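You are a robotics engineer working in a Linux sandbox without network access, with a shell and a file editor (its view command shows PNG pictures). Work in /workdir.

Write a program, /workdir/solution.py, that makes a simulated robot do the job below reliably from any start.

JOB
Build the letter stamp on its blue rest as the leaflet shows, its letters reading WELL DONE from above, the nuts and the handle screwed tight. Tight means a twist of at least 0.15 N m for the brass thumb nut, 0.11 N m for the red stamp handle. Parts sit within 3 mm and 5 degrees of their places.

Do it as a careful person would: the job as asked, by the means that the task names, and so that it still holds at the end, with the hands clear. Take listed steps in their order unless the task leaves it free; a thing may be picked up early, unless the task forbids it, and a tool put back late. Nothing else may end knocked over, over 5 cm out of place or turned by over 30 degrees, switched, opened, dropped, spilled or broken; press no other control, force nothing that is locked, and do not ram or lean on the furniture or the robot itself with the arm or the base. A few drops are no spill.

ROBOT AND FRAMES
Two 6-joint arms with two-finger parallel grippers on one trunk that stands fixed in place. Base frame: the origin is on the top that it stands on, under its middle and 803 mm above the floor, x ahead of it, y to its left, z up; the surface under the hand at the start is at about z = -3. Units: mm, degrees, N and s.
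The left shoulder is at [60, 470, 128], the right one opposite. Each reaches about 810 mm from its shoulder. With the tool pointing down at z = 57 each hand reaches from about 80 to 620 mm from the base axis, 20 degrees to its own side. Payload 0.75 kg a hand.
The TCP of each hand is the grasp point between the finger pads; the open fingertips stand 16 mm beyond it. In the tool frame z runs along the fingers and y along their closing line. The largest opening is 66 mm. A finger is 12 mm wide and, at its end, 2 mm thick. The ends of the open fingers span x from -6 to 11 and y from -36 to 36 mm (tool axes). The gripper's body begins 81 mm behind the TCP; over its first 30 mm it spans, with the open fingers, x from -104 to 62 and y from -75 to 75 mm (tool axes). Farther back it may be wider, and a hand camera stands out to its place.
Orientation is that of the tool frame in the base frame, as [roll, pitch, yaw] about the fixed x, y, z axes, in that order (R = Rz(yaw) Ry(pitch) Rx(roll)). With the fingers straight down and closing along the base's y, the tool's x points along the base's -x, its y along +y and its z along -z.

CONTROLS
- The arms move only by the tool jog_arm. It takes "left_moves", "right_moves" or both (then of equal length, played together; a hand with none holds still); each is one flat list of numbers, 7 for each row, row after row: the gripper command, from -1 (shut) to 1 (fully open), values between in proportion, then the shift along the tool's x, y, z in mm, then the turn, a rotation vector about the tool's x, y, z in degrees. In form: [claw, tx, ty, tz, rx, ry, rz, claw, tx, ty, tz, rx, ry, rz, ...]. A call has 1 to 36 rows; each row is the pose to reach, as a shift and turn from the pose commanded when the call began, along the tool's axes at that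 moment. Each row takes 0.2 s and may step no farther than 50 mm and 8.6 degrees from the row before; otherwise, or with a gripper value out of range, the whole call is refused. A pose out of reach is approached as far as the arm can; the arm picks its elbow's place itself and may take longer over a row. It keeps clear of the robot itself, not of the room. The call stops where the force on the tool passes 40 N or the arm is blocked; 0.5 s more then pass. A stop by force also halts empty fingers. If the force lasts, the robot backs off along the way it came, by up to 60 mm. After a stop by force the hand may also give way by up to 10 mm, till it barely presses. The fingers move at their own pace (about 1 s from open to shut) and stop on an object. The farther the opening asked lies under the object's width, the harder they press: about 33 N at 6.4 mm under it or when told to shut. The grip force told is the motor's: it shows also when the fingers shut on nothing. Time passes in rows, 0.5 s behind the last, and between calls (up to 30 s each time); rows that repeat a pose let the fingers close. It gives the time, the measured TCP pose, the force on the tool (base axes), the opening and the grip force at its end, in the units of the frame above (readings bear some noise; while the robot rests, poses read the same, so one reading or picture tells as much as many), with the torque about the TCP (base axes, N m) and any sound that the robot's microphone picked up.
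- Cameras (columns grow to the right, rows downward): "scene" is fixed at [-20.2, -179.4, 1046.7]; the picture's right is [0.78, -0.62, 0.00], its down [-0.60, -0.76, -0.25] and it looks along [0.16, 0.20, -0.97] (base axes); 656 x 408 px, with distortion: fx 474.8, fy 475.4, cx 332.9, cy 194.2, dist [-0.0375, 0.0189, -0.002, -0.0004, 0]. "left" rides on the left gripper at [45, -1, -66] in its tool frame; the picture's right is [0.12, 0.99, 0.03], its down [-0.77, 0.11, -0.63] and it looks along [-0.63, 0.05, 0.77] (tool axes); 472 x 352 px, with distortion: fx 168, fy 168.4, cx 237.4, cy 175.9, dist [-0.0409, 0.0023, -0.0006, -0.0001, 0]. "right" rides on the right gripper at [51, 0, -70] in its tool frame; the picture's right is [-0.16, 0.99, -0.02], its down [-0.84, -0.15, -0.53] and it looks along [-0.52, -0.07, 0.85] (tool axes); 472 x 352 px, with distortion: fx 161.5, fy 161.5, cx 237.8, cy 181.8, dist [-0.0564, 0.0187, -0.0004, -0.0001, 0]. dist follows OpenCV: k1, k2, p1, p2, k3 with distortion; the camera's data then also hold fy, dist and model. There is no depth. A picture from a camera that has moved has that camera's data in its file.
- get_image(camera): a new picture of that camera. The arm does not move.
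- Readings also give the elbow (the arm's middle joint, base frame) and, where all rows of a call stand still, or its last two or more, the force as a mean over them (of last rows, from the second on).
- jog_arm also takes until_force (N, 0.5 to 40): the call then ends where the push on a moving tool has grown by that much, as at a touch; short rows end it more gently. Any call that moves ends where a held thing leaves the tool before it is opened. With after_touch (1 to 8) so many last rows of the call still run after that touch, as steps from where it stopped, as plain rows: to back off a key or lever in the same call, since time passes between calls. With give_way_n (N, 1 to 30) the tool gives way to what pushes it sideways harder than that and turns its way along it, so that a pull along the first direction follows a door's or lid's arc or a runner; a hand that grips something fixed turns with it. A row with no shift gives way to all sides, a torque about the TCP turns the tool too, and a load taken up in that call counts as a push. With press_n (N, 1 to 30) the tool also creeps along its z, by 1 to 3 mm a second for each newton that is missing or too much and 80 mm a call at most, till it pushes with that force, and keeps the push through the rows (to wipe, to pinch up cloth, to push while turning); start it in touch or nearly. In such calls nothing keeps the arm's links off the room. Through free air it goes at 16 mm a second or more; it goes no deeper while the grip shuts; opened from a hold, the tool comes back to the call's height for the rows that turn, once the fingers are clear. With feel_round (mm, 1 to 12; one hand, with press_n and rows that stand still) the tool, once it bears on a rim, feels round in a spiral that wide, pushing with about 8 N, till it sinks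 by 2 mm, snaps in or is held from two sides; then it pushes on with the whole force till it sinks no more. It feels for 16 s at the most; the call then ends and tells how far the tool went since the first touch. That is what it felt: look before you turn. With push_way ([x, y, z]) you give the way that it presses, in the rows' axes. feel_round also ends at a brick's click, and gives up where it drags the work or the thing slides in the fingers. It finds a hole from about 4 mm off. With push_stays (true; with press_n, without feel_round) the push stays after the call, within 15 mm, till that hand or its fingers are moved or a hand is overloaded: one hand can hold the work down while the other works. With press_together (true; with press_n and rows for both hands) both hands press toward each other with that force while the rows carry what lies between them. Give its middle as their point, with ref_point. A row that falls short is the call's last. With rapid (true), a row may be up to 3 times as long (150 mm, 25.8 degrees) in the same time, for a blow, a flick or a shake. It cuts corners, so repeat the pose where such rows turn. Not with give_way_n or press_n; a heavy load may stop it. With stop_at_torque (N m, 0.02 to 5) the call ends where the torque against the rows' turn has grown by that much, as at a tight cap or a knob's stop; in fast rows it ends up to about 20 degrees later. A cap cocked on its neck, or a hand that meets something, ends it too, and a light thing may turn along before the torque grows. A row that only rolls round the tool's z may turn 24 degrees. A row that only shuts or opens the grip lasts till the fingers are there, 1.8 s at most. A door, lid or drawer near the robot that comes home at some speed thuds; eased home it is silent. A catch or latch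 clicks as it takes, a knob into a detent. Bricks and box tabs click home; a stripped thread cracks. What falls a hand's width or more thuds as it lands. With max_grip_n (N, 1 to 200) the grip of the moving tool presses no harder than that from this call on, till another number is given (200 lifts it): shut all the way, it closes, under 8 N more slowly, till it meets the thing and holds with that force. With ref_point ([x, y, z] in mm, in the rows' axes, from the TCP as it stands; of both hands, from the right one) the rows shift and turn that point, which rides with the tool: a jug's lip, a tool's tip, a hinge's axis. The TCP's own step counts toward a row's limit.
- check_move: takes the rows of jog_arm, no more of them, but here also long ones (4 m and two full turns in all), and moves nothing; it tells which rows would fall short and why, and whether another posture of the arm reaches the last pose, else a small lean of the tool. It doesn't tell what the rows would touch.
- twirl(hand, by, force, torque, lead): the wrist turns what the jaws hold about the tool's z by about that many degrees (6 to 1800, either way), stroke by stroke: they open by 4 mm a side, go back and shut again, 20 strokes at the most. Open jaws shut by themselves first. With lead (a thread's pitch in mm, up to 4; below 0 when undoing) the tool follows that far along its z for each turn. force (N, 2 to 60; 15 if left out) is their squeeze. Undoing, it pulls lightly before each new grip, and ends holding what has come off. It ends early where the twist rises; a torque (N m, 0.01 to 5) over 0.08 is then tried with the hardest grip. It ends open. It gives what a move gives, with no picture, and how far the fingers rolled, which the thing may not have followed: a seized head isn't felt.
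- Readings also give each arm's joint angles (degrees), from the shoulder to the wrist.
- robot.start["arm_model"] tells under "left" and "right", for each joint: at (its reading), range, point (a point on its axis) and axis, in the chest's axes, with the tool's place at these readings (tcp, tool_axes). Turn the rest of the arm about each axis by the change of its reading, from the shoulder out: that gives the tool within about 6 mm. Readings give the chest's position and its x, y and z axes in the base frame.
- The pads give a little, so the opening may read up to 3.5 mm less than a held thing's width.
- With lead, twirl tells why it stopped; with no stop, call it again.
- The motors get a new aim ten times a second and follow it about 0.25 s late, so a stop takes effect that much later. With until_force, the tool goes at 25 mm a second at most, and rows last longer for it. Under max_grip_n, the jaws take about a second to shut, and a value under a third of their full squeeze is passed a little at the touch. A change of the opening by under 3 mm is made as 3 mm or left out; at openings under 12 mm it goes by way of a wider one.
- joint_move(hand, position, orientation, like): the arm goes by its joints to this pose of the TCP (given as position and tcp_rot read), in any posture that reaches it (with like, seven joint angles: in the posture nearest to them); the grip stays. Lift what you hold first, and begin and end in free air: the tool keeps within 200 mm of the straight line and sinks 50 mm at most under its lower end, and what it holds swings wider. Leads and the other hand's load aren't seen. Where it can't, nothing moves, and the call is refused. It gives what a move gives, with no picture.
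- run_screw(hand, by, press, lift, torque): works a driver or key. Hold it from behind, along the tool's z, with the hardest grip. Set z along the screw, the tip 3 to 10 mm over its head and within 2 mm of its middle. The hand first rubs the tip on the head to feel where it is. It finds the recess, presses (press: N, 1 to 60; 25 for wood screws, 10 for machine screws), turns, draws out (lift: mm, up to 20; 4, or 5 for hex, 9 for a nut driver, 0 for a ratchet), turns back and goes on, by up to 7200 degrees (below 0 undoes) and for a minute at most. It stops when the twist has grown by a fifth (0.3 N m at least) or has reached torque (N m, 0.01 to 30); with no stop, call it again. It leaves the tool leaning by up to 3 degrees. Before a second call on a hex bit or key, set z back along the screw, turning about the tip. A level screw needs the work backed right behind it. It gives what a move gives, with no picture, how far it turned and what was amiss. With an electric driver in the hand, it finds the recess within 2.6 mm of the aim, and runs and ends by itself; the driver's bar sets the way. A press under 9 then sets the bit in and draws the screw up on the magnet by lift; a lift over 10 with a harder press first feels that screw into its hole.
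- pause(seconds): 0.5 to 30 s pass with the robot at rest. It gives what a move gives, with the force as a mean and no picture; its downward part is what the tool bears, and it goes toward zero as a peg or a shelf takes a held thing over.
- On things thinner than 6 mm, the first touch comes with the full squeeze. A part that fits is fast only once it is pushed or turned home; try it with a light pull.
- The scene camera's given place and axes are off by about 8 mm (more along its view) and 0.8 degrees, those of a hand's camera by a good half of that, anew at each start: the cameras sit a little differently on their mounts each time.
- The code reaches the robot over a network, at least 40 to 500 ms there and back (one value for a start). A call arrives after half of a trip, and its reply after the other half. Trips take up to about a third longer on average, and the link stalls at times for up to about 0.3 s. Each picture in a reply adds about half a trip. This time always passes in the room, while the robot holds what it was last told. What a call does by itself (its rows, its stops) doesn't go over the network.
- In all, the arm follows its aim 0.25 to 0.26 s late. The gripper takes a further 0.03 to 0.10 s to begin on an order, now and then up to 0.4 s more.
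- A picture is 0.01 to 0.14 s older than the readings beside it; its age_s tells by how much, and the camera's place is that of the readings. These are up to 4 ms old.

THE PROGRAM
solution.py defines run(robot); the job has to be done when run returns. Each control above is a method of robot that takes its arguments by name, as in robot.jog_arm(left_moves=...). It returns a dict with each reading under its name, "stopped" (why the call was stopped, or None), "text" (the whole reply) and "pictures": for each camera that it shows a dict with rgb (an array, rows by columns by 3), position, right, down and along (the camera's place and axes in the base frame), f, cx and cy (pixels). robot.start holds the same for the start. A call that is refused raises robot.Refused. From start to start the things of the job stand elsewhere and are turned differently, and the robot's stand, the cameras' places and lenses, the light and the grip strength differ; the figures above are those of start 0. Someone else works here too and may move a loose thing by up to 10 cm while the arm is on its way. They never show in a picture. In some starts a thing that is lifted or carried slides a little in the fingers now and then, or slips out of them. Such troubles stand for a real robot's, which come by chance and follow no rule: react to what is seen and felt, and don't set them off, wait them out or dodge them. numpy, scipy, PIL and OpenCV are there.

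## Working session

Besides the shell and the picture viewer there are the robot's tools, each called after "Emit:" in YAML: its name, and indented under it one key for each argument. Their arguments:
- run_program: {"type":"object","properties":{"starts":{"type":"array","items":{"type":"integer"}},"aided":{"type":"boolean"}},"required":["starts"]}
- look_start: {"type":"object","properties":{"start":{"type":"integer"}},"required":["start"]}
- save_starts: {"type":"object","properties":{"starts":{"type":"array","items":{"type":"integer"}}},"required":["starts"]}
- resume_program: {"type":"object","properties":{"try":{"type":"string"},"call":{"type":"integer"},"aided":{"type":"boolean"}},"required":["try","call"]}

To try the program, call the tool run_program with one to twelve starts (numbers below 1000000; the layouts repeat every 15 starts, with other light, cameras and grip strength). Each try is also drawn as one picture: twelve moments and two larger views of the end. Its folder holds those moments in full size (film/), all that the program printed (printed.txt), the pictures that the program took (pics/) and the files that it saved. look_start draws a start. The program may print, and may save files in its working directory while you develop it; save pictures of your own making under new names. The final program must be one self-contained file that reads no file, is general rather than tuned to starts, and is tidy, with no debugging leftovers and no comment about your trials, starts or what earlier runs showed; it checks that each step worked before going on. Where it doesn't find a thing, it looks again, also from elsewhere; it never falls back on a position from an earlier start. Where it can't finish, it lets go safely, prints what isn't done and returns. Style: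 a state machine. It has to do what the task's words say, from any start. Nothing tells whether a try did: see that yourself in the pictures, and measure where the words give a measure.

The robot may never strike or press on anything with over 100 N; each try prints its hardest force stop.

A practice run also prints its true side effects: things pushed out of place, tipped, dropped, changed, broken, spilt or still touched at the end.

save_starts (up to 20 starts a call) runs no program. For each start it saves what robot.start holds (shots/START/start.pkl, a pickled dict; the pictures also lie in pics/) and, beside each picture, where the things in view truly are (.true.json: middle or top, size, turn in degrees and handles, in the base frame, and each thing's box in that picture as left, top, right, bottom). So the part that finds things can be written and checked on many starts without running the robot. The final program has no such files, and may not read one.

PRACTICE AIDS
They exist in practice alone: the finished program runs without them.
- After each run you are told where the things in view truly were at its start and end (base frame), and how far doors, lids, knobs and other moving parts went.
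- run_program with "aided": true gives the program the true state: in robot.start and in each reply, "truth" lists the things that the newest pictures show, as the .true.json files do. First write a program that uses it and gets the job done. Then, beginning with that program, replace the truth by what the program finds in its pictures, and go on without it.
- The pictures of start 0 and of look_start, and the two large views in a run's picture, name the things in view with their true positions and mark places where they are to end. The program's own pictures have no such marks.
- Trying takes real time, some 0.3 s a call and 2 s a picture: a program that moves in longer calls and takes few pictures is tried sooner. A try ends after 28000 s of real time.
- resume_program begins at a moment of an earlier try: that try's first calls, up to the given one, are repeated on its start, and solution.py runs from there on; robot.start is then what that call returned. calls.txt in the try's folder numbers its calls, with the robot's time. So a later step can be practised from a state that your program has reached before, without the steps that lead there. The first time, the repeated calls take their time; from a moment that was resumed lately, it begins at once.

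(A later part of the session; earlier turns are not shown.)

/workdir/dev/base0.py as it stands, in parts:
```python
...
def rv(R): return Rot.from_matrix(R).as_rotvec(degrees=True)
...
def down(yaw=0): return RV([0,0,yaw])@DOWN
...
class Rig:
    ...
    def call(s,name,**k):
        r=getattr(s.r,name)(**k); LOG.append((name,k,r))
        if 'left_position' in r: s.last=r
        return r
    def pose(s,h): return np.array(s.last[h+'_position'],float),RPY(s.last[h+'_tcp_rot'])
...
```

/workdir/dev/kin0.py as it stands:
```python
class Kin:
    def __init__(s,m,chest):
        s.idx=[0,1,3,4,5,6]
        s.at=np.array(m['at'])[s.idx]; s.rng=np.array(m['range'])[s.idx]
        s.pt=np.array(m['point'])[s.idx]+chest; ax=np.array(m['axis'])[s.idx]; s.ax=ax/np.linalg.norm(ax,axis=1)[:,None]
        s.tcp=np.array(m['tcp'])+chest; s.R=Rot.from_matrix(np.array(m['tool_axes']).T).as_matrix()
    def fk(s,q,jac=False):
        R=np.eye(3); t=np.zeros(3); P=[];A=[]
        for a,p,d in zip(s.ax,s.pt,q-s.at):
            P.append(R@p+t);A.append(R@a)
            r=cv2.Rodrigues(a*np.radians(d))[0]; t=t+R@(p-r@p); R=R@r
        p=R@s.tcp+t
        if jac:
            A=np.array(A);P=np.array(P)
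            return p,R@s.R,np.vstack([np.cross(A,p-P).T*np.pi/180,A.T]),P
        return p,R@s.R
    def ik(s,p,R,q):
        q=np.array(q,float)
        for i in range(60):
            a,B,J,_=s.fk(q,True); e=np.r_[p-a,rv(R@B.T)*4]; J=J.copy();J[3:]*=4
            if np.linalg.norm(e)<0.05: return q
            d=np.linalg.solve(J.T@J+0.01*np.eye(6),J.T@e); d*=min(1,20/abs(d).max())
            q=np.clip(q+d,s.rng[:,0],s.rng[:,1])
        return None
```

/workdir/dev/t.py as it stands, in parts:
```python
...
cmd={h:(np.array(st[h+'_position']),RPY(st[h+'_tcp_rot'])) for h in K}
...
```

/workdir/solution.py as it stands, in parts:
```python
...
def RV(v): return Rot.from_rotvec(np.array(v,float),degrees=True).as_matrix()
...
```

View /workdir/v/a.png

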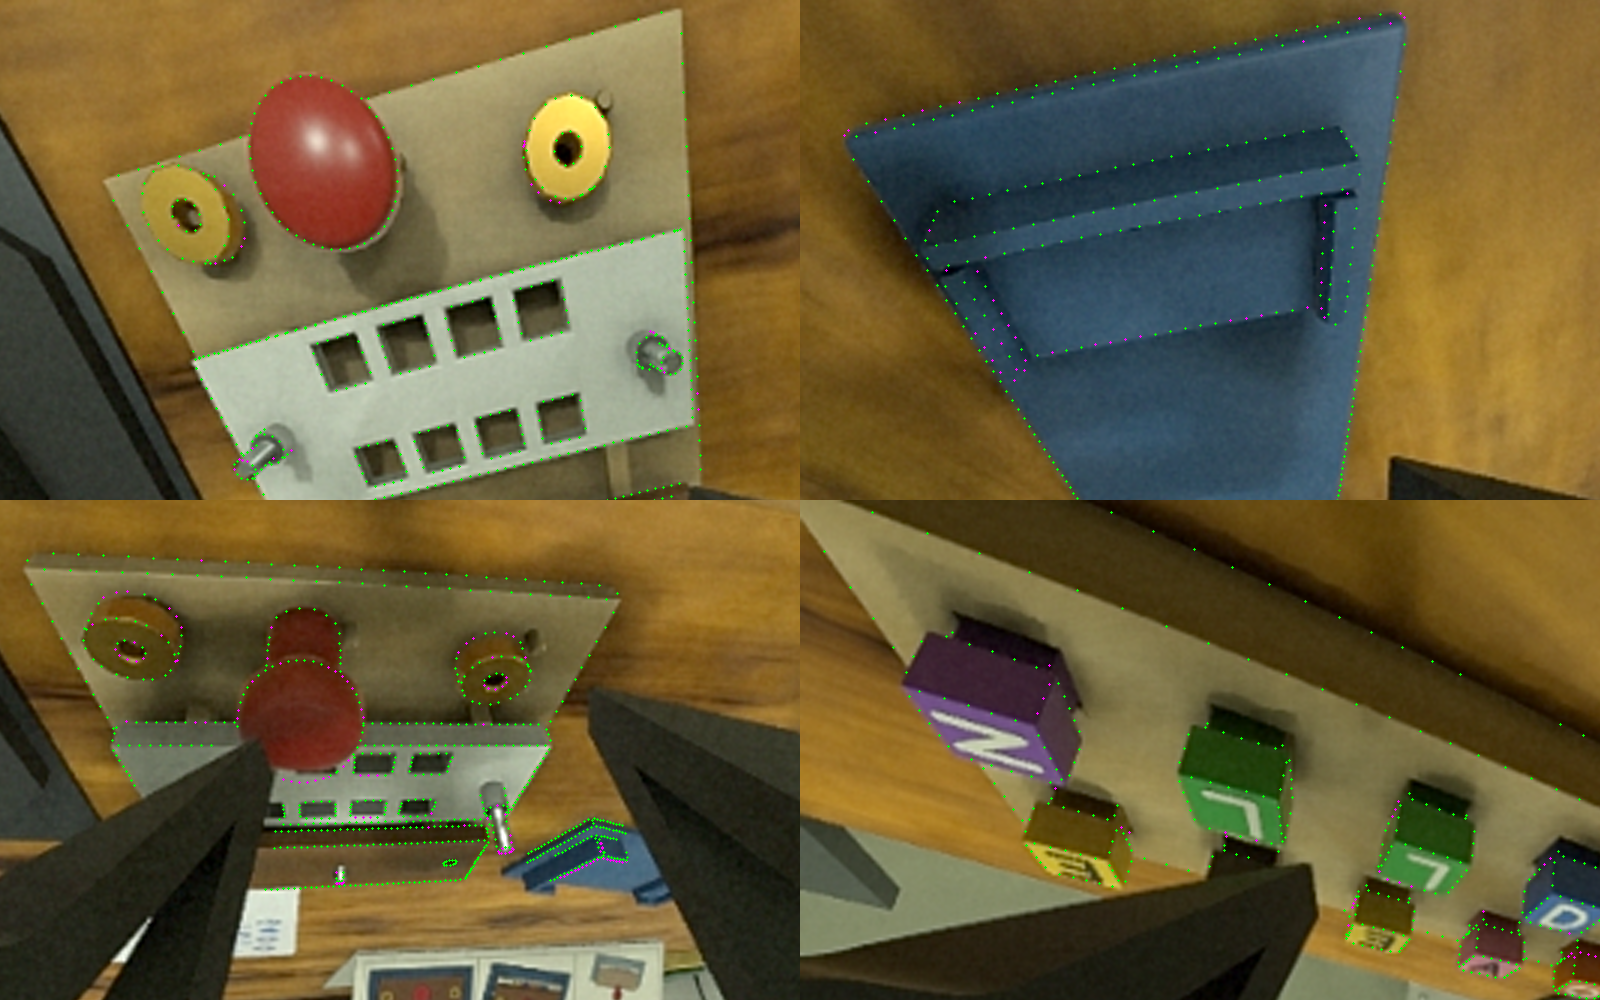

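```bash
cd /workdir; sed -i 's/<0.05: return q/<0.002: return q/' dev/kin0.py; cat dev/base0.py dev/kin0.py > solution.py; cat >> solution.py <<'E'
def run(robot):
    g=Rig(robot)
    np.set_printoptions(suppress=True,precision=2)
    H=('left','right')
    K={h:Kin(robot.start['arm_model'][h],np.array([0,0,128.])) for h in H}
    out=[]
    try:
        r=g.call('check_move',left_moves=[1,0,0,1,0,0,0]); print(r['text'])
        r=g.call('check_move',left_moves=[1,-900,0,0,0,0,0]); print(r['text'])
        Q={}
        for h,p,y in(('left',[200,0,90],-90),('right',[200,-270,110],30)):
            R=down(y); e=Rot.from_matrix(R).as_euler('xyz',degrees=True)
            r=g.call('joint_move',hand=h,position=p,orientation=list(map(float,e))); print(r['clock'],r[h+'_position'],r[h+'_tcp_rot'],[k for k in r if k not in robot.start])
            g.cmd[h]=(np.array(p,float),R); Q[h]=K[h].ik(*g.cmd[h],np.array(r[h+'_joint angles'])[K[h].idx])
        def go(ds):
            k={}
            for h in H:
                p0,R0=g.cmd[h]; rows=[]
                for d in ds:
                    p,R=K[h].fk(Q[h]+d); rows+=[1,*(R0.T@(p-p0)),*rv(R0.T@R)]
                k[h+'_moves']=list(map(float,rows)); g.cmd[h]=(p,R)
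            r=g.call('jog_arm',**k)
            out.append((ds[-1]+np.zeros(6),[K[h].ik(*g.pose(h),Q[h])-Q[h] for h in H],[np.array(r[h+'_joint angles'])[K[h].idx]-Q[h] for h in H],[K[h].fk(Q[h],True)[2].T@np.r_[np.array(r[h+'_ft_force'])*.18/np.pi,r[h+'_moment']] for h in H]))
        for d in np.r_[np.arange(0,20),np.arange(20,-24,-1),np.arange(-24,1)]*.08: go([d])
        for d in (3,0,-3,0,1.5,0,-1.5,0): go(list(np.linspace(out[-1][0][0],d,6)[1:]))
        for d in (0,.1,.2,.3,.2,.1,0): go([d+a*(-1)**i for i,a in enumerate(1.6*.88**np.arange(20))]+[d])
    finally:
        pickle.dump(out,open('out.pkl','wb'))
E
```

```text
(no output)
```

Emit:
run_program:
  starts: [0,3]

```text
start 0: the program crashed; ended at 2 s after 4 calls; force stops 1, the hardest at 46 N; side effects: none; picture: runs/006_start0/film.png
truly, at the start (base frame, mm): blue stamp rest middle [206.0, -38.0, 8.0], turned -110.0 degrees; white letter frame middle [72.0, -256.0, 33.0], turned 94.0 degrees; red letter block middle [139.0, 132.0, 18.0], turned 102.0 degrees; yellow letter block middle [78.0, 195.0, 18.0], turned 102.0 degrees; green letter block middle [124.0, 205.0, 18.0], turned 102.0 degrees; green letter block middle [116.0, 242.0, 18.0], turned 108.0 degrees; blue letter block middle [131.0, 168.0, 18.0], turned -75.0 degrees; orange letter block middle [93.0, 122.0, 18.0], turned 18.0 degrees; purple letter block middle [108.0, 279.0, 18.0], turned -168.0 degrees; yellow letter block middle [62.0, 269.0, 18.0], turned 102.0 degrees; brown back plate middle [150.0, -249.0, 22.0], turned 94.0 degrees; brass thumb nut middle [17.0, -215.0, 11.0], turned -69.0 degrees; brass thumb nut middle [17.0, -316.0, 11.0], turned 168.0 degrees; red stamp handle middle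 [16.0, -272.0, 26.0], turned 123.0 degrees; letter stamp leaflet middle [549.0, -12.0, 126.0], turned -96.0 degrees; blank white sheet middle [296.0, 299.0, -2.0], its own corners [[213.0, 397.0, 0.0], [231.0, 188.0, 1.0], [379.0, 200.0, -2.0], [361.0, 410.0, -2.0]], 100% lying open
truly, at the end (base frame, mm): blue stamp rest middle [206.0, -38.0, 8.0], turned -110.0 degrees; white letter frame middle [72.0, -256.0, 33.0], turned 94.0 degrees; red letter block middle [139.0, 132.0, 18.0], turned 102.0 degrees; yellow letter block middle [78.0, 195.0, 18.0], turned 102.0 degrees; green letter block middle [124.0, 205.0, 18.0], turned 102.0 degrees; green letter block middle [116.0, 242.0, 18.0], turned 108.0 degrees; blue letter block middle [131.0, 168.0, 18.0], turned -75.0 degrees; orange letter block middle [93.0, 122.0, 18.0], turned 18.0 degrees; purple letter block middle [108.0, 279.0, 18.0], turned -168.0 degrees; yellow letter block middle [62.0, 269.0, 18.0], turned 102.0 degrees; brown back plate middle [150.0, -249.0, 22.0], turned 94.0 degrees; brass thumb nut middle [17.0, -215.0, 11.0], turned -69.0 degrees; brass thumb nut middle [17.0, -316.0, 11.0], turned 168.0 degrees; red stamp handle middle [16.0, -272.0, 26.0], turned 123.0 degrees; pink letter block middle [86.0, 159.0, 18.0], turned -78.0 degrees; letter board middle [101.0, 200.0, 6.0], turned -78.0 degrees
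every row is in reach
left hand would fall short: row 1 (row 1: joint 5 at its end (1 is at the shoulder); short by 731.0 mm and 0.0 degrees; no clear posture reaches the last pose from here)
2.0 [151.6, 42.5, 189.6] [-170.8, 1.3, 130.8] ['stops so far', 'stopped (left hand)']
Traceback (most recent call last):
  File "solution.py", line 75, in run
    r=g.call('joint_move',hand=h,position=p,orientation=list(map(float,e))); print(r['clock'],r[h+'_position'],r[h+'_tcp_rot'],[k for k in r if k not in robot.start])
  File "solution.py", line 16, in call
    r=getattr(s.r,name)(**k); LOG.append((name,k,r))
Refused: it found no way there; nothing moved

start 3: the program crashed; ended at 99 s after 102 calls; force stops 0; side effects: none; picture: runs/006_start3/film.png
truly, at the start (base frame, mm): blue stamp rest middle [169.0, -11.0, 9.0], turned -92.0 degrees; white letter frame middle [104.0, -245.0, 35.0], turned 84.0 degrees; red letter block middle [123.0, 175.0, 20.0], turned 99.0 degrees; yellow letter block middle [59.0, 286.0, 20.0], turned -171.0 degrees; green letter block middle [128.0, 136.0, 20.0], turned 102.0 degrees; green letter block middle [118.0, 214.0, 20.0], turned -77.0 degrees; blue letter block middle [79.0, 130.0, 20.0], turned -85.0 degrees; orange letter block middle [113.0, 253.0, 20.0], turned -179.0 degrees; purple letter block middle [108.0, 292.0, 20.0], turned 8.0 degrees; yellow letter block middle [69.0, 208.0, 20.0], turned 1.0 degrees; brown back plate middle [182.0, -260.0, 24.0], turned 91.0 degrees; brass thumb nut middle [48.0, -183.0, 12.0], turned 116.0 degrees; brass thumb nut middle [37.0, -308.0, 12.0], turned 144.0 degrees; red stamp handle middle [17.0, -251.0, 27.0], turned 155.0 degrees; cream stamp middle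 [411.0, -510.0, 17.0], turned 53.0 degrees; cream stamp cap middle [411.0, -510.0, 3.0], turned 53.0 degrees
truly, at the end (base frame, mm): blue stamp rest middle [169.0, -11.0, 9.0], turned -92.0 degrees; white letter frame middle [104.0, -245.0, 35.0], turned 84.0 degrees; red letter block middle [123.0, 175.0, 20.0], turned 99.0 degrees; yellow letter block middle [59.0, 286.0, 20.0], turned -171.0 degrees; green letter block middle [128.0, 136.0, 20.0], turned 102.0 degrees; green letter block middle [118.0, 214.0, 20.0], turned -77.0 degrees; blue letter block middle [79.0, 130.0, 20.0], turned -85.0 degrees; orange letter block middle [113.0, 253.0, 20.0], turned -179.0 degrees; purple letter block middle [108.0, 292.0, 20.0], turned 8.0 degrees; yellow letter block middle [69.0, 208.0, 20.0], turned 1.0 degrees; brown back plate middle [182.0, -260.0, 24.0], turned 91.0 degrees; brass thumb nut middle [48.0, -183.0, 12.0], turned 116.0 degrees; brass thumb nut middle [37.0, -308.0, 12.0], turned 144.0 degrees; red stamp handle middle [17.0, -251.0, 27.0], turned 155.0 degrees; stamp parts board middle [105.0, -250.0, 7.0], turned -96.0 degrees; stamped sheet middle [347.0, -343.0, -2.0], its own corners [[244.0, -241.0, 0.0], [249.0, -454.0, -2.0], [453.0, -447.0, 1.0], [444.0, -232.0, -2.0]], 100% lying open
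every row is in reach
left hand would fall short: row 1 (row 1: joint 5 at its end (1 is at the shoulder); short by 661.0 mm and 0.0 degrees; no clear posture reaches the last pose from here)
2.2 [196.9, 5.0, 83.2] [-179.5, -1.4, 90.1] []
4.2 [200.2, -270.8, 107.1] [-179.6, -0.8, -150.3] []
Traceback (most recent call last):
  File "solution.py", line 88, in run
    for d in (0,.1,.2,.3,.2,.1,0): go([d+a*(-1)**i for i,a in enumerate(1.6*.88**np.arange(20))]+[d])
                                   ~~^^^^^^^^^^^^^^^^^^^^^^^^^^^^^^^^^^^^^^^^^^^^^^^^^^^^^^^^^^^^^^^^
  File "solution.py", line 84, in go
    r=g.call('jog_arm',**k)
  File "solution.py", line 16, in call
    r=getattr(s.r,name)(**k); LOG.append((name,k,r))
Refused: row 2 steps farther than a row can; nothing moved
```

```bash
cd /workdir; cat > dev/plot.py <<'E'
import cv2,numpy as np
COL=[(200,0,0),(0,0,220),(0,150,0),(0,140,220),(160,0,160),(0,0,0),(150,150,0)]
def panel(series,title='',W=320,H=220,lines=True,ylim=None):
    im=np.full((H,W,3),255,np.uint8)
    X=np.concatenate([s[0] for s in series]);Y=np.concatenate([s[1] for s in series])
    x0,x1=X.min(),X.max()+1e-9;y0,y1=ylim or (Y.min(),Y.max()+1e-9)
    f=lambda x,y:(int(35+(x-x0)/(x1-x0)*(W-40)),int(H-15-(y-y0)/(y1-y0)*(H-30)))
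    st=10**np.floor(np.log10((y1-y0)/2)); st*= 5 if (y1-y0)/st>18 else 2 if (y1-y0)/st>9 else 1
    for y in np.arange(np.ceil(y0/st),np.floor(y1/st)+1)*st:
        cv2.line(im,f(x0,y),f(x1,y),(215,215,215) if abs(y)>1e-9 else (120,120,120)); cv2.putText(im,'%g'%round(y,4),(0,f(x0,y)[1]+3),0,.33,(0,0,0))
    for s,c in zip(series,COL*9):
        P=[f(*p) for p in zip(*s)]
        for p in P: cv2.circle(im,p,1,c,-1)
        if lines: cv2.polylines(im,[np.array(P)],False,c,1,cv2.LINE_AA)
    cv2.putText(im,title,(40,11),0,.4,(0,0,0)); cv2.putText(im,'%.3g .. %.3g'%(x0,x1),(40,H-2),0,.33,(0,0,0)); return im
def sheet(ps,cols,out='/workdir/v/a.png'):
    while len(ps)%cols: ps.append(np.full_like(ps[0],255))
    cv2.imwrite(out,np.vstack([np.hstack(ps[i:i+cols]) for i in range(0,len(ps),cols)]))
E
python3 - <<'E'
exec(open('/workdir/dev/plot.py').read())
import pickle,glob
np.set_printoptions(suppress=True,precision=2,linewidth=200)
O=[pickle.load(open(f,'rb')) for f in sorted(glob.glob('/workdir/runs/*/out.pkl'))]
ps=[]
for j in range(6):
    for a in range(2):
        ps.append(panel([(np.arange(len(o)),np.array([x[0][j]-x[1][a][j] for x in o])) for o in O],f'arm {a} joint {j}',420,260))
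sheet(ps,4)
for o in O:
  for a in range(2):
    print([np.polyfit([x[0][j]-x[1][a][j] for x in o],[x[3][a][j] for x in o],1) for j in range(6)])
E
```

```text
Traceback (most recent call last):
  File "<stdin>", line 12, in <module>
    raise TypeError("expected non-empty vector for x")
TypeError: expected non-empty vector for x
```

View /workdir/v/a.png

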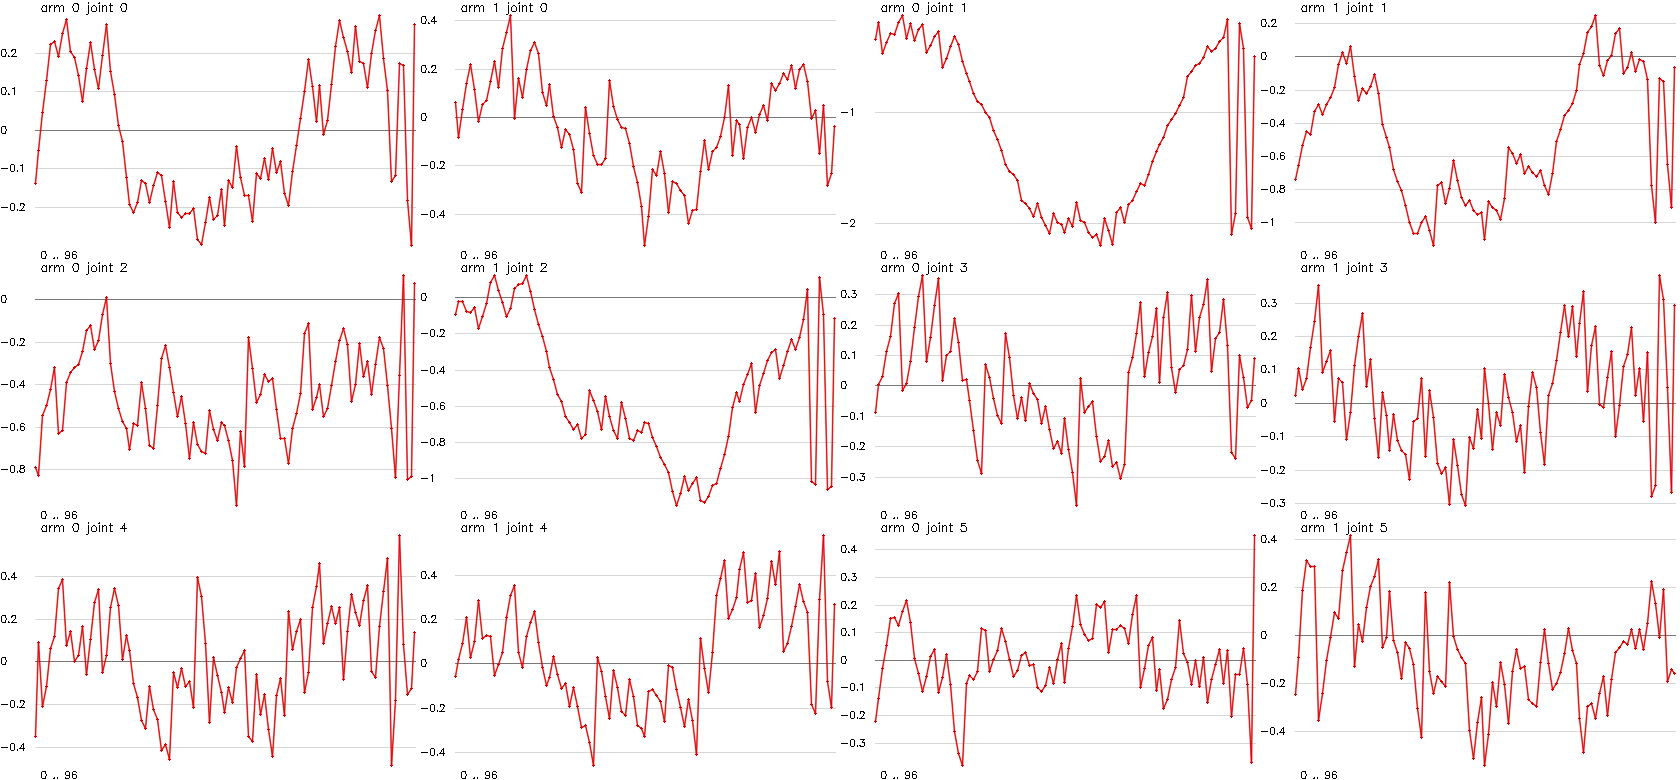

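```bash
cd /workdir; python3 - <<'E'
exec(open('/workdir/dev/plot.py').read())
import pickle,glob
np.set_printoptions(suppress=True,precision=2,linewidth=200)
o=pickle.load(open('runs/006_start3/out.pkl','rb'))[:89]
ps=[];t=np.arange(len(o))
for j in range(6):
    for a in range(2):
        c=np.array([x[0][j] for x in o]); q=np.array([x[1][a][j] for x in o]); tq=np.array([x[3][a][j] for x in o])
        k=np.polyfit(tq,c-q,1); print(a,j,k,np.corrcoef(tq,c-q)[0,1].round(2))
        ps.append(panel([(t,c),(t,q),(t,q+np.polyval(k,tq))],f'arm {a} joint {j}',420,330))
sheet(ps,4)
E
```

```text
0 0 [-0.16 -0.  ] -0.22
1 0 [-0.11 -0.03] -0.07
0 1 [-0.77 -1.05] -0.68
1 1 [-0.88 -0.39] -0.85
0 2 [-0.02 -0.46] -0.08
1 2 [-0.51 -0.48] -0.75
0 3 [-0.77  0.03] -0.5
1 3 [-0.56  0.02] -0.39
0 4 [-0.14 -0.  ] -0.3
1 4 [-0.59  0.01] -0.51
0 5 [0.91 0.  ] 0.18
1 5 [-3.44 -0.1 ] -0.37
```

View /workdir/v/a.png

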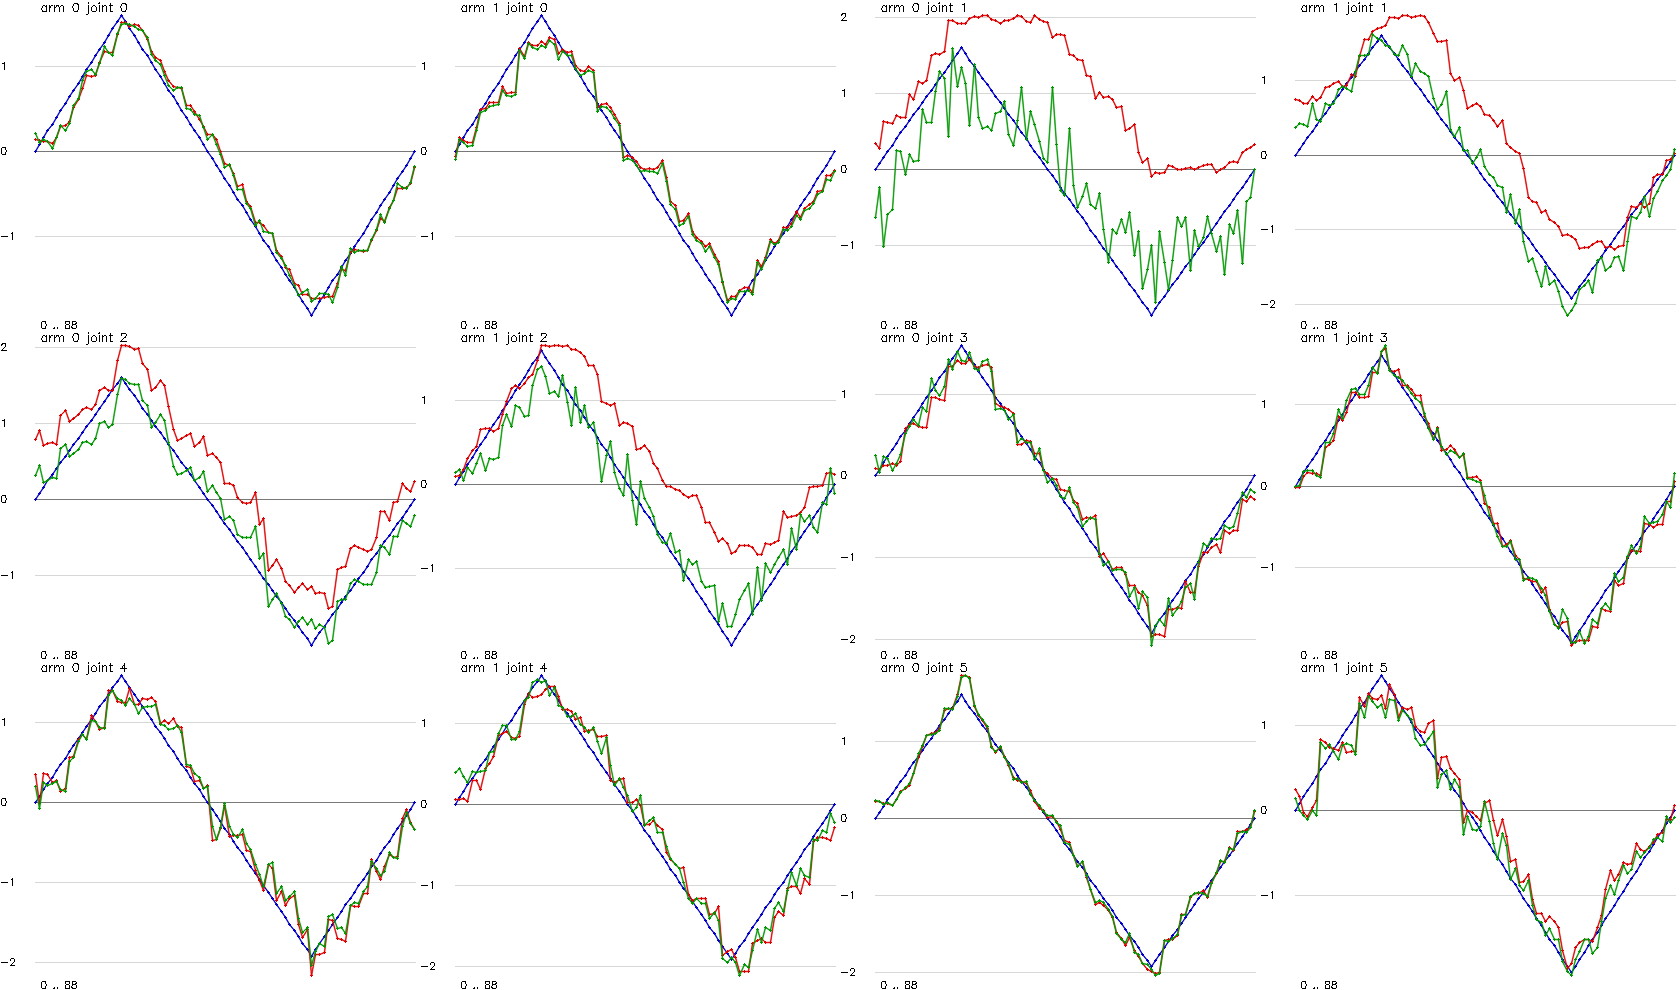

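```bash
cd /workdir; python3 - <<'E'
import pickle,numpy as np
np.set_printoptions(suppress=True,precision=2,linewidth=300)
o=pickle.load(open('runs/006_start3/out.pkl','rb'))[:89]
for a in range(2):
    q=np.array([x[2][a] for x in o]); d=np.rint(np.diff(q,axis=0)*10).astype(int)
    for j in range(6): print(''.join('%2d'%x if x else ' .' for x in d[:,j]))
    print((np.array([x[1][a] for x in o])-q).std(0))
E
```

```text
 . . . . 1 1 . 1 2 . 2 1 . . 1 2 . . 2 1 . . . .-1-1-1-1 .-1-1-1 . .-3 . .-1 .-2 .-1-1-1-1 .-2 .-2 .-2 . .-2 .-1-1-2 .-1-1-1 . . . . . . . 2 1 . 2 . . . 1 1 1 1 . 2 . 2 . . 1 1
 . 2 . . 1 . . 3 . 2 . . 3 1 . . 4 . . . . . . . . . . . . . . . . . . . . . . .-2 . . .-3 . . .-3 .-1-1 . . .-1 .-3 . .-3-1 .-1 . . . . . . . . . . . . . . . . . . . . 2 . . .
 . . .-1 . 4 . . . . 1 . . . 1 2 . . 3 1 1 . . .-2-1-3 . . .-3-2-1 .-1 . . . 1-3 . . .-3 . .-2 . . . .-2 .-7 . . .-3 . . . . .-2 . . . . . 4 . 1 2 . . . . 1 . 4 . . 2 . 1 . . 2
 . . . . . . 5 . . . . . 3 . . 1 3 . 1 . . . .-1 . . .-5 . . . .-4 . . .-2 .-2 . . .-2 . .-1-1-1-1 . .-4 . .-1-1 . .-2 . .-1-1-3 . . . 3 . . . 3-1 . 3 2 . . . . 2 . . . 4 . . .
-2 2 . . .-1 1 3 . 2 . . 3 .-1 . 4 .-1 . . 2-2-1 . 1 . .-2 . . .-2 .-3 .-4 . . .-6 . 1 2-3 . . .-2 .-2-2-1 3 .-3 .-1 . .-3-1 .-4 2 . . 3 .-2 . . 4 . . 2 . 3 .-1 1 1 . . 6 1-3-1
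 . . . . 1 1 1 1 1 2 1 2 . . 1 1 . . 3 2 . .-4-1-1-1-2-1 1-2-1-1-1 . .-1-1 .-1-1 .-1-1-1-1-1-1 .-2-1-2-1 . .-1-2-1-1 2-2-1-1-1 . . . 4 . . 1 2 . 2 1 . . . 1 2 1 1 1 . 2 . . . 2
[0.03 0.05 0.07 0.04 0.06 0.04]
 3-1 . . 2 2 . . 1 . 1 . . . 5 . 1 . . . . . .-1-1 . .-1 . . . .-4 . .-1-1-1-3 . . .-1-1 . . . .-1-2-1-2 . .-2 . .-1 .-2 .-2-2 . . . . . . 4 . . 2 . . 2 . . 2 . 1 . 1 1 . 1 . .
 . . . . . . 2 . . . . . 1 . 3 2 . 1 . 1 . 1 . . . . . . . .-1-1-2 . .-4 . .-2-2 . . .-1 .-1 . .-4 .-1 .-1-5 . .-2 . . .-1-2 . . .-1 . . . . . . 1 . . . 3 1 . 1 . . 3 . . 3 . .
 . 1 1 2 . 2 . . . . 2 1 1 . . 1 1 . 2 2 . . . . . .-1 . . .-2 .-1-3 . . .-3 . . .-2 . .-1-1-1-1-1 . . .-1 .-1 .-1-1 .-2 .-1 .-1 . . . . . . . . . . 1 4 . . . . . 3 . . . 1 . 1
 . 2 . . . . 3 . . 3 1 . 3 .-1 . . 3 . 3 .-3 . .-1 .-1-1 .-2-1-2 1-2 . . .-1-1-2 . . .-3 .-3 .-2 . .-1-1-2 . . .-2 .-2-1-1 . .-2 . . 1 . 2 . 1 . . 4 . . 3 . . . 3 . . . . 3 . 3
 . 1 . 1 1 . 2 1 . 3 . . . . . 4 . . . . 1 1 .-1-2 . .-1 .-2 . .-1 . .-6 . 1 .-2-1 . .-2 . . .-2-2-1-1 . .-3 . . . .-2 .-1-4 .-1-1-1 . . 4 . . . . 3 . . 3 . . . 2 . 4 1 . . . 1
-1-2 . . 2 7-1 . . . . .-1 . 7 . . . . .-1 2-1-2 . . .-1-1 1 . .-6 2 .-1-1-2-3 1 . .-1 1 .-1-2 . .-2-2-2 . .-2-2 . . .-1 .-3-2 . 2 . . . . 2 3 2 1 1 . 1 . . 2 . . . 1 2 . 1 . .
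[0.05 0.05 0.05 0.04 0.05 0.06]
```

```bash
cd /workdir; python3 - <<'E'
s=open('solution.py').read()
i=s.index("        for d in np.r_[np.arange(0,20)"); j=s.index("    finally:\n        pickle.dump(out")
s=s[:i]+'''        for d in [0]*10: go([d])
        e=np.eye(6)
        for d in np.r_[np.arange(0,24),np.arange(24,-1,-1)]*.04: go([d*e[4]])
        for d in np.r_[np.arange(0,24)]*.08: go([d*e[1]])
        A=np.array([.45,1.2,.7,.45,.5,.4])
        for d in (0,0,0,.1,.2,.3,.2,.1,0,0): go([d+a*A*(-1)**i for i,a in enumerate(.92**np.arange(20))]+[d])
'''+s[j:]
open('solution.py','w').write(s)
E
```

```text
(no output)
```

Emit:
run_program:
  starts: [3]
  aided: true

```text
start 3: the program ran to its end; ended at 128 s after 97 calls; force stops 0; side effects: none; picture: runs/007_start3/film.png
truly, at the start (base frame, mm): blue stamp rest middle [169.0, -11.0, 9.0], turned -92.0 degrees; white letter frame middle [104.0, -245.0, 35.0], turned 84.0 degrees; red letter block middle [123.0, 175.0, 20.0], turned 99.0 degrees; yellow letter block middle [59.0, 286.0, 20.0], turned -171.0 degrees; green letter block middle [128.0, 136.0, 20.0], turned 102.0 degrees; green letter block middle [118.0, 214.0, 20.0], turned -77.0 degrees; blue letter block middle [79.0, 130.0, 20.0], turned -85.0 degrees; orange letter block middle [113.0, 253.0, 20.0], turned -179.0 degrees; purple letter block middle [108.0, 292.0, 20.0], turned 8.0 degrees; yellow letter block middle [69.0, 208.0, 20.0], turned 1.0 degrees; brown back plate middle [182.0, -260.0, 24.0], turned 91.0 degrees; brass thumb nut middle [48.0, -183.0, 12.0], turned 116.0 degrees; brass thumb nut middle [37.0, -308.0, 12.0], turned 144.0 degrees; red stamp handle middle [17.0, -251.0, 27.0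], turned 155.0 degrees; cream stamp middle [411.0, -510.0, 17.0], turned 53.0 degrees; cream stamp cap middle [411.0, -510.0, 3.0], turned 53.0 degrees
truly, at the end (base frame, mm): blue stamp rest middle [169.0, -11.0, 9.0], turned -92.0 degrees; white letter frame middle [104.0, -245.0, 35.0], turned 84.0 degrees; red letter block middle [123.0, 175.0, 20.0], turned 99.0 degrees; yellow letter block middle [59.0, 286.0, 20.0], turned -171.0 degrees; green letter block middle [128.0, 136.0, 20.0], turned 102.0 degrees; green letter block middle [118.0, 214.0, 20.0], turned -77.0 degrees; blue letter block middle [79.0, 130.0, 20.0], turned -85.0 degrees; orange letter block middle [113.0, 253.0, 20.0], turned -179.0 degrees; purple letter block middle [108.0, 292.0, 20.0], turned 8.0 degrees; yellow letter block middle [69.0, 208.0, 20.0], turned 1.0 degrees; brown back plate middle [182.0, -260.0, 24.0], turned 91.0 degrees; brass thumb nut middle [48.0, -183.0, 12.0], turned 116.0 degrees; brass thumb nut middle [37.0, -308.0, 12.0], turned 144.0 degrees; red stamp handle middle [17.0, -251.0, 27.0], turned 155.0 degrees; stamp parts board middle [105.0, -250.0, 7.0], turned -96.0 degrees; stamped sheet middle [347.0, -343.0, -2.0], its own corners [[244.0, -241.0, 0.0], [249.0, -454.0, -2.0], [453.0, -447.0, 1.0], [444.0, -232.0, -2.0]], 100% lying open
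every row is in reach
left hand would fall short: row 1 (row 1: joint 5 at its end (1 is at the shoulder); short by 661.0 mm and 0.0 degrees; no clear posture reaches the last pose from here)
2.2 [196.9, 5.0, 83.2] [-179.5, -1.4, 90.1] []
4.2 [200.2, -270.8, 107.1] [-179.6, -0.8, -150.3] []
```

```bash
cd /workdir; python3 - <<'E'
import pickle,numpy as np
np.set_printoptions(suppress=True,precision=2,linewidth=300)
o=pickle.load(open('runs/007_start3/out.pkl','rb'))
for a in range(2):
    q=np.array([x[2][a] for x in o]); d=np.rint(np.diff(q,axis=0)*10).astype(int)
    for j in range(6): print(''.join(('|' if i in(9,34,58) else '')+('%2d'%x if x else ' .') for i,x in enumerate(d[:82,j])))
    print(np.array([x[0]-(x[1][a]+x[2][a])/2 for x in o[-10:]]).T)
E
```

```text
 . . . . . . . . .| . . . . . . . . . . . . . . . . . . . . . . . . .| . . . . . . . . . . . . . . . . . . . . . . . .| . . . . . . . . . . . . . . . . . . . . . . . .
 . . . . . . . . .| . . . . . . . 2 . . . . . . . . . . . . . . 1 . .| . . . . . . . . . . . . . . . . . . . . . . . .| . . . . . . 1 . 1 2 . . . . . 6 1 . . . . . 3 2
 . . . . . . . . .| . . . . . . .-4 . . . . . . . . .-2 . . . . . . .| . . . . . . . . . . . . . 1 . . . . . . . . . .| . . . . . 2 . . . . . 2 . . . .-1 . . . . 2 1-1
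 . . . . . . . . .| . . . . . . .-1 . . . . . . . . . . . . . . . . .| . . . . . . . . . . . . . . . . . . . . . . . .| . . . . . . . . . . . . . . . . . . . . . . .-1
 . . . . . . . . .| . . . . . . . . . . . . . . . . . 7 . . . . . . .| . . . . . . . . . . . .-6-1 . . . . . . . . . .| . .-1 .-1-3 . . . . .-2 . . . 5 . . .-2-1-2 1 3
 . . . . . . . . .| . . . . . . . . . . . . . . . . .-1 . . . . . . .| . . . . . . . . . . . . . . . . . . . . . . . .| . . . . . . . . . . . . . . .-1 . . . . . . . .
[[-0.02 -0.01  0.1  -0.    0.02 -0.06 -0.    0.04  0.    0.02]
 [-1.47 -1.34 -1.28 -1.15 -1.04 -0.96 -1.07 -1.14 -1.16 -1.15]
 [-0.72 -0.84 -0.58 -0.73 -1.07 -0.62 -0.79 -0.73 -0.84 -0.95]
 [ 0.11  0.09  0.09  0.07  0.08  0.09  0.07  0.09  0.09  0.11]
 [ 0.34  0.12 -0.21  0.21  0.26 -0.02  0.11  0.09  0.3  -0.06]
 [ 0.04  0.   -0.14  0.07  0.11 -0.01  0.09  0.06  0.07  0.13]]
 . . . . . . . . .| . . 1 . . . . . . . . . . . . .-1 . . . . . . . .| . . . . . . . . . . . . . . . . . . . . 1 . . .| . . . . . . . . . . . . . . . . . . . . . . . .
 . . . . . . . . .| . . . . . . .-1 . . . . . . . . . . . . . . . . .| . . . . . . . . . . . . . . . . . . . . . .-1 .| . . . . . . 1 . . . . 2 . 1 1 . 1 4 . . . . . 2
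 . . . . . . . . .| . . 1 . . . . . . . 2 . . . . . . . . . . . . . .| . . . . . . . . . . . . . . . . . . . . . . . .| . . . . . . . . . . . . . . . . . . . . . . . .
 . . . . . . . . .| . . . . . . . . . . . . . . . . . . . . . . . . .| . . . . . . . . . . . . . . . .-1 . . . . . . .| . . . . . . 2 . . . . . . . . . . . . . . . . .
 . . . . . . . . .| . . . . . . . . . . . . . . . . 6 . . . . . . 2 .| . . . . . . . . . . . . . . . .-2 . . . . .-5 .| . . .-1 . . . . .-1 . . . . . . . . . . . . . 2
 . . . . . . . . .| . .-1-1 .-1 . . . . . . . . . .-1 . . . . . . . .| . . . . . . . . . . . . . . . . 1 . . . . . . .| . . . . . . . . .-2 . . . . . . . . . . . . . .
[[-0.    0.19  0.03  0.01  0.03  0.18 -0.04 -0.01  0.02  0.1 ]
 [-0.37 -0.38 -0.39 -0.63 -0.45 -0.45 -0.49 -0.49 -0.4  -0.39]
 [-0.44 -0.3  -0.29 -0.14 -0.2  -0.26 -0.37 -0.39 -0.47 -0.27]
 [-0.   -0.   -0.08 -0.07 -0.07 -0.02  0.03  0.05  0.12 -0.03]
 [-0.16 -0.08  0.08 -0.14 -0.2  -0.07 -0.02 -0.   -0.08 -0.2 ]
 [-0.07  0.22  0.37  0.07  0.26  0.04 -0.03 -0.03 -0.07  0.1 ]]
```

```bash
cd /workdir; python3 - <<'E'
s=open('solution.py').read()
i=s.index("        for d in [0]*10"); j=s.index("    finally:\n        pickle.dump(out")
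s=s[:i]+'''        C={h:g.cmd[h] for h in H}
        def cart(ds):
            k={}
            for h in H:
                p0,R0=g.cmd[h]; rows=[]
                for d in ds:
                    p=C[h][0]+d[:3]; R=RV(d[3:])@C[h][1]; rows+=[1,*(R0.T@(p-p0)),*rv(R0.T@R)]
                k[h+'_moves']=list(map(float,rows)); g.cmd[h]=(p,R)
            r0=g.call('jog_arm',**k); r=g.call('pause',seconds=3)
            out.append((ds,[K[h].ik(*g.cmd[h],Q[h])-Q[h] for h in H],[K[h].ik(*g.pose(h),Q[h])-Q[h] for h in H],[np.array(r[h+'_joint angles'])[K[h].idx]-Q[h] for h in H],[np.r_[r[h+'_ft_force'],r[h+'_moment']] for h in H],[K[h].fk(Q[h],True)[2] for h in H],[np.array(r[h+'_position'])-r0[h+'_position'] for h in H]))
        e=np.eye(6)
        for i in range(5): cart([e[0]*0])
        for d in np.r_[np.arange(1,12),np.arange(12,-1,-1)]*.25: cart([e[1]*d])
        for d in np.r_[np.arange(1,12),np.arange(12,-1,-1)]*.1: cart([e[5]*d])
        for d in (0,.25,.5,.75,1,1.25,1.5,1.25,1,.75,.5,.25,0): cart([e[1]*d+e[2]*3,e[1]*d])
        for d in (0,.25,.5,.75,1,1.25,1.5,1.25,1,.75,.5,.25,0): cart([e[1]*d+e[5]*2,e[1]*d])
'''+s[j:]
s=s.replace("; print(r['text'])","")
open('solution.py','w').write(s)
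E
```

```text
(no output)
```

Emit:
run_program:
  starts: [3]
  aided: true

```text
start 3: the program ran to its end; ended at 372 s after 162 calls; force stops 0; side effects: none; picture: runs/008_start3/film.png
truly, at the start (base frame, mm): blue stamp rest middle [169.0, -11.0, 9.0], turned -92.0 degrees; white letter frame middle [104.0, -245.0, 35.0], turned 84.0 degrees; red letter block middle [123.0, 175.0, 20.0], turned 99.0 degrees; yellow letter block middle [59.0, 286.0, 20.0], turned -171.0 degrees; green letter block middle [128.0, 136.0, 20.0], turned 102.0 degrees; green letter block middle [118.0, 214.0, 20.0], turned -77.0 degrees; blue letter block middle [79.0, 130.0, 20.0], turned -85.0 degrees; orange letter block middle [113.0, 253.0, 20.0], turned -179.0 degrees; purple letter block middle [108.0, 292.0, 20.0], turned 8.0 degrees; yellow letter block middle [69.0, 208.0, 20.0], turned 1.0 degrees; brown back plate middle [182.0, -260.0, 24.0], turned 91.0 degrees; brass thumb nut middle [48.0, -183.0, 12.0], turned 116.0 degrees; brass thumb nut middle [37.0, -308.0, 12.0], turned 144.0 degrees; red stamp handle middle [17.0, -251.0, 27.0], turned 155.0 degrees; cream stamp middle [411.0, -510.0, 17.0], turned 53.0 degrees; cream stamp cap middle [411.0, -510.0, 3.0], turned 53.0 degrees
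truly, at the end (base frame, mm): blue stamp rest middle [169.0, -11.0, 9.0], turned -92.0 degrees; white letter frame middle [104.0, -245.0, 35.0], turned 84.0 degrees; red letter block middle [123.0, 175.0, 20.0], turned 99.0 degrees; yellow letter block middle [59.0, 286.0, 20.0], turned -171.0 degrees; green letter block middle [128.0, 136.0, 20.0], turned 102.0 degrees; green letter block middle [118.0, 214.0, 20.0], turned -77.0 degrees; blue letter block middle [79.0, 130.0, 20.0], turned -85.0 degrees; orange letter block middle [113.0, 253.0, 20.0], turned -179.0 degrees; purple letter block middle [108.0, 292.0, 20.0], turned 8.0 degrees; yellow letter block middle [69.0, 208.0, 20.0], turned 1.0 degrees; brown back plate middle [182.0, -260.0, 24.0], turned 91.0 degrees; brass thumb nut middle [48.0, -183.0, 12.0], turned 116.0 degrees; brass thumb nut middle [37.0, -308.0, 12.0], turned 144.0 degrees; red stamp handle middle [17.0, -251.0, 27.0], turned 155.0 degrees; stamp parts board middle [105.0, -250.0, 7.0], turned -96.0 degrees; stamped sheet middle [347.0, -343.0, -2.0], its own corners [[244.0, -241.0, 0.0], [249.0, -454.0, -2.0], [453.0, -447.0, 1.0], [444.0, -232.0, -2.0]], 100% lying open
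2.2 [196.9, 5.0, 83.2] [-179.5, -1.4, 90.1] []
4.2 [200.2, -270.8, 107.1] [-179.6, -0.8, -150.3] []
```

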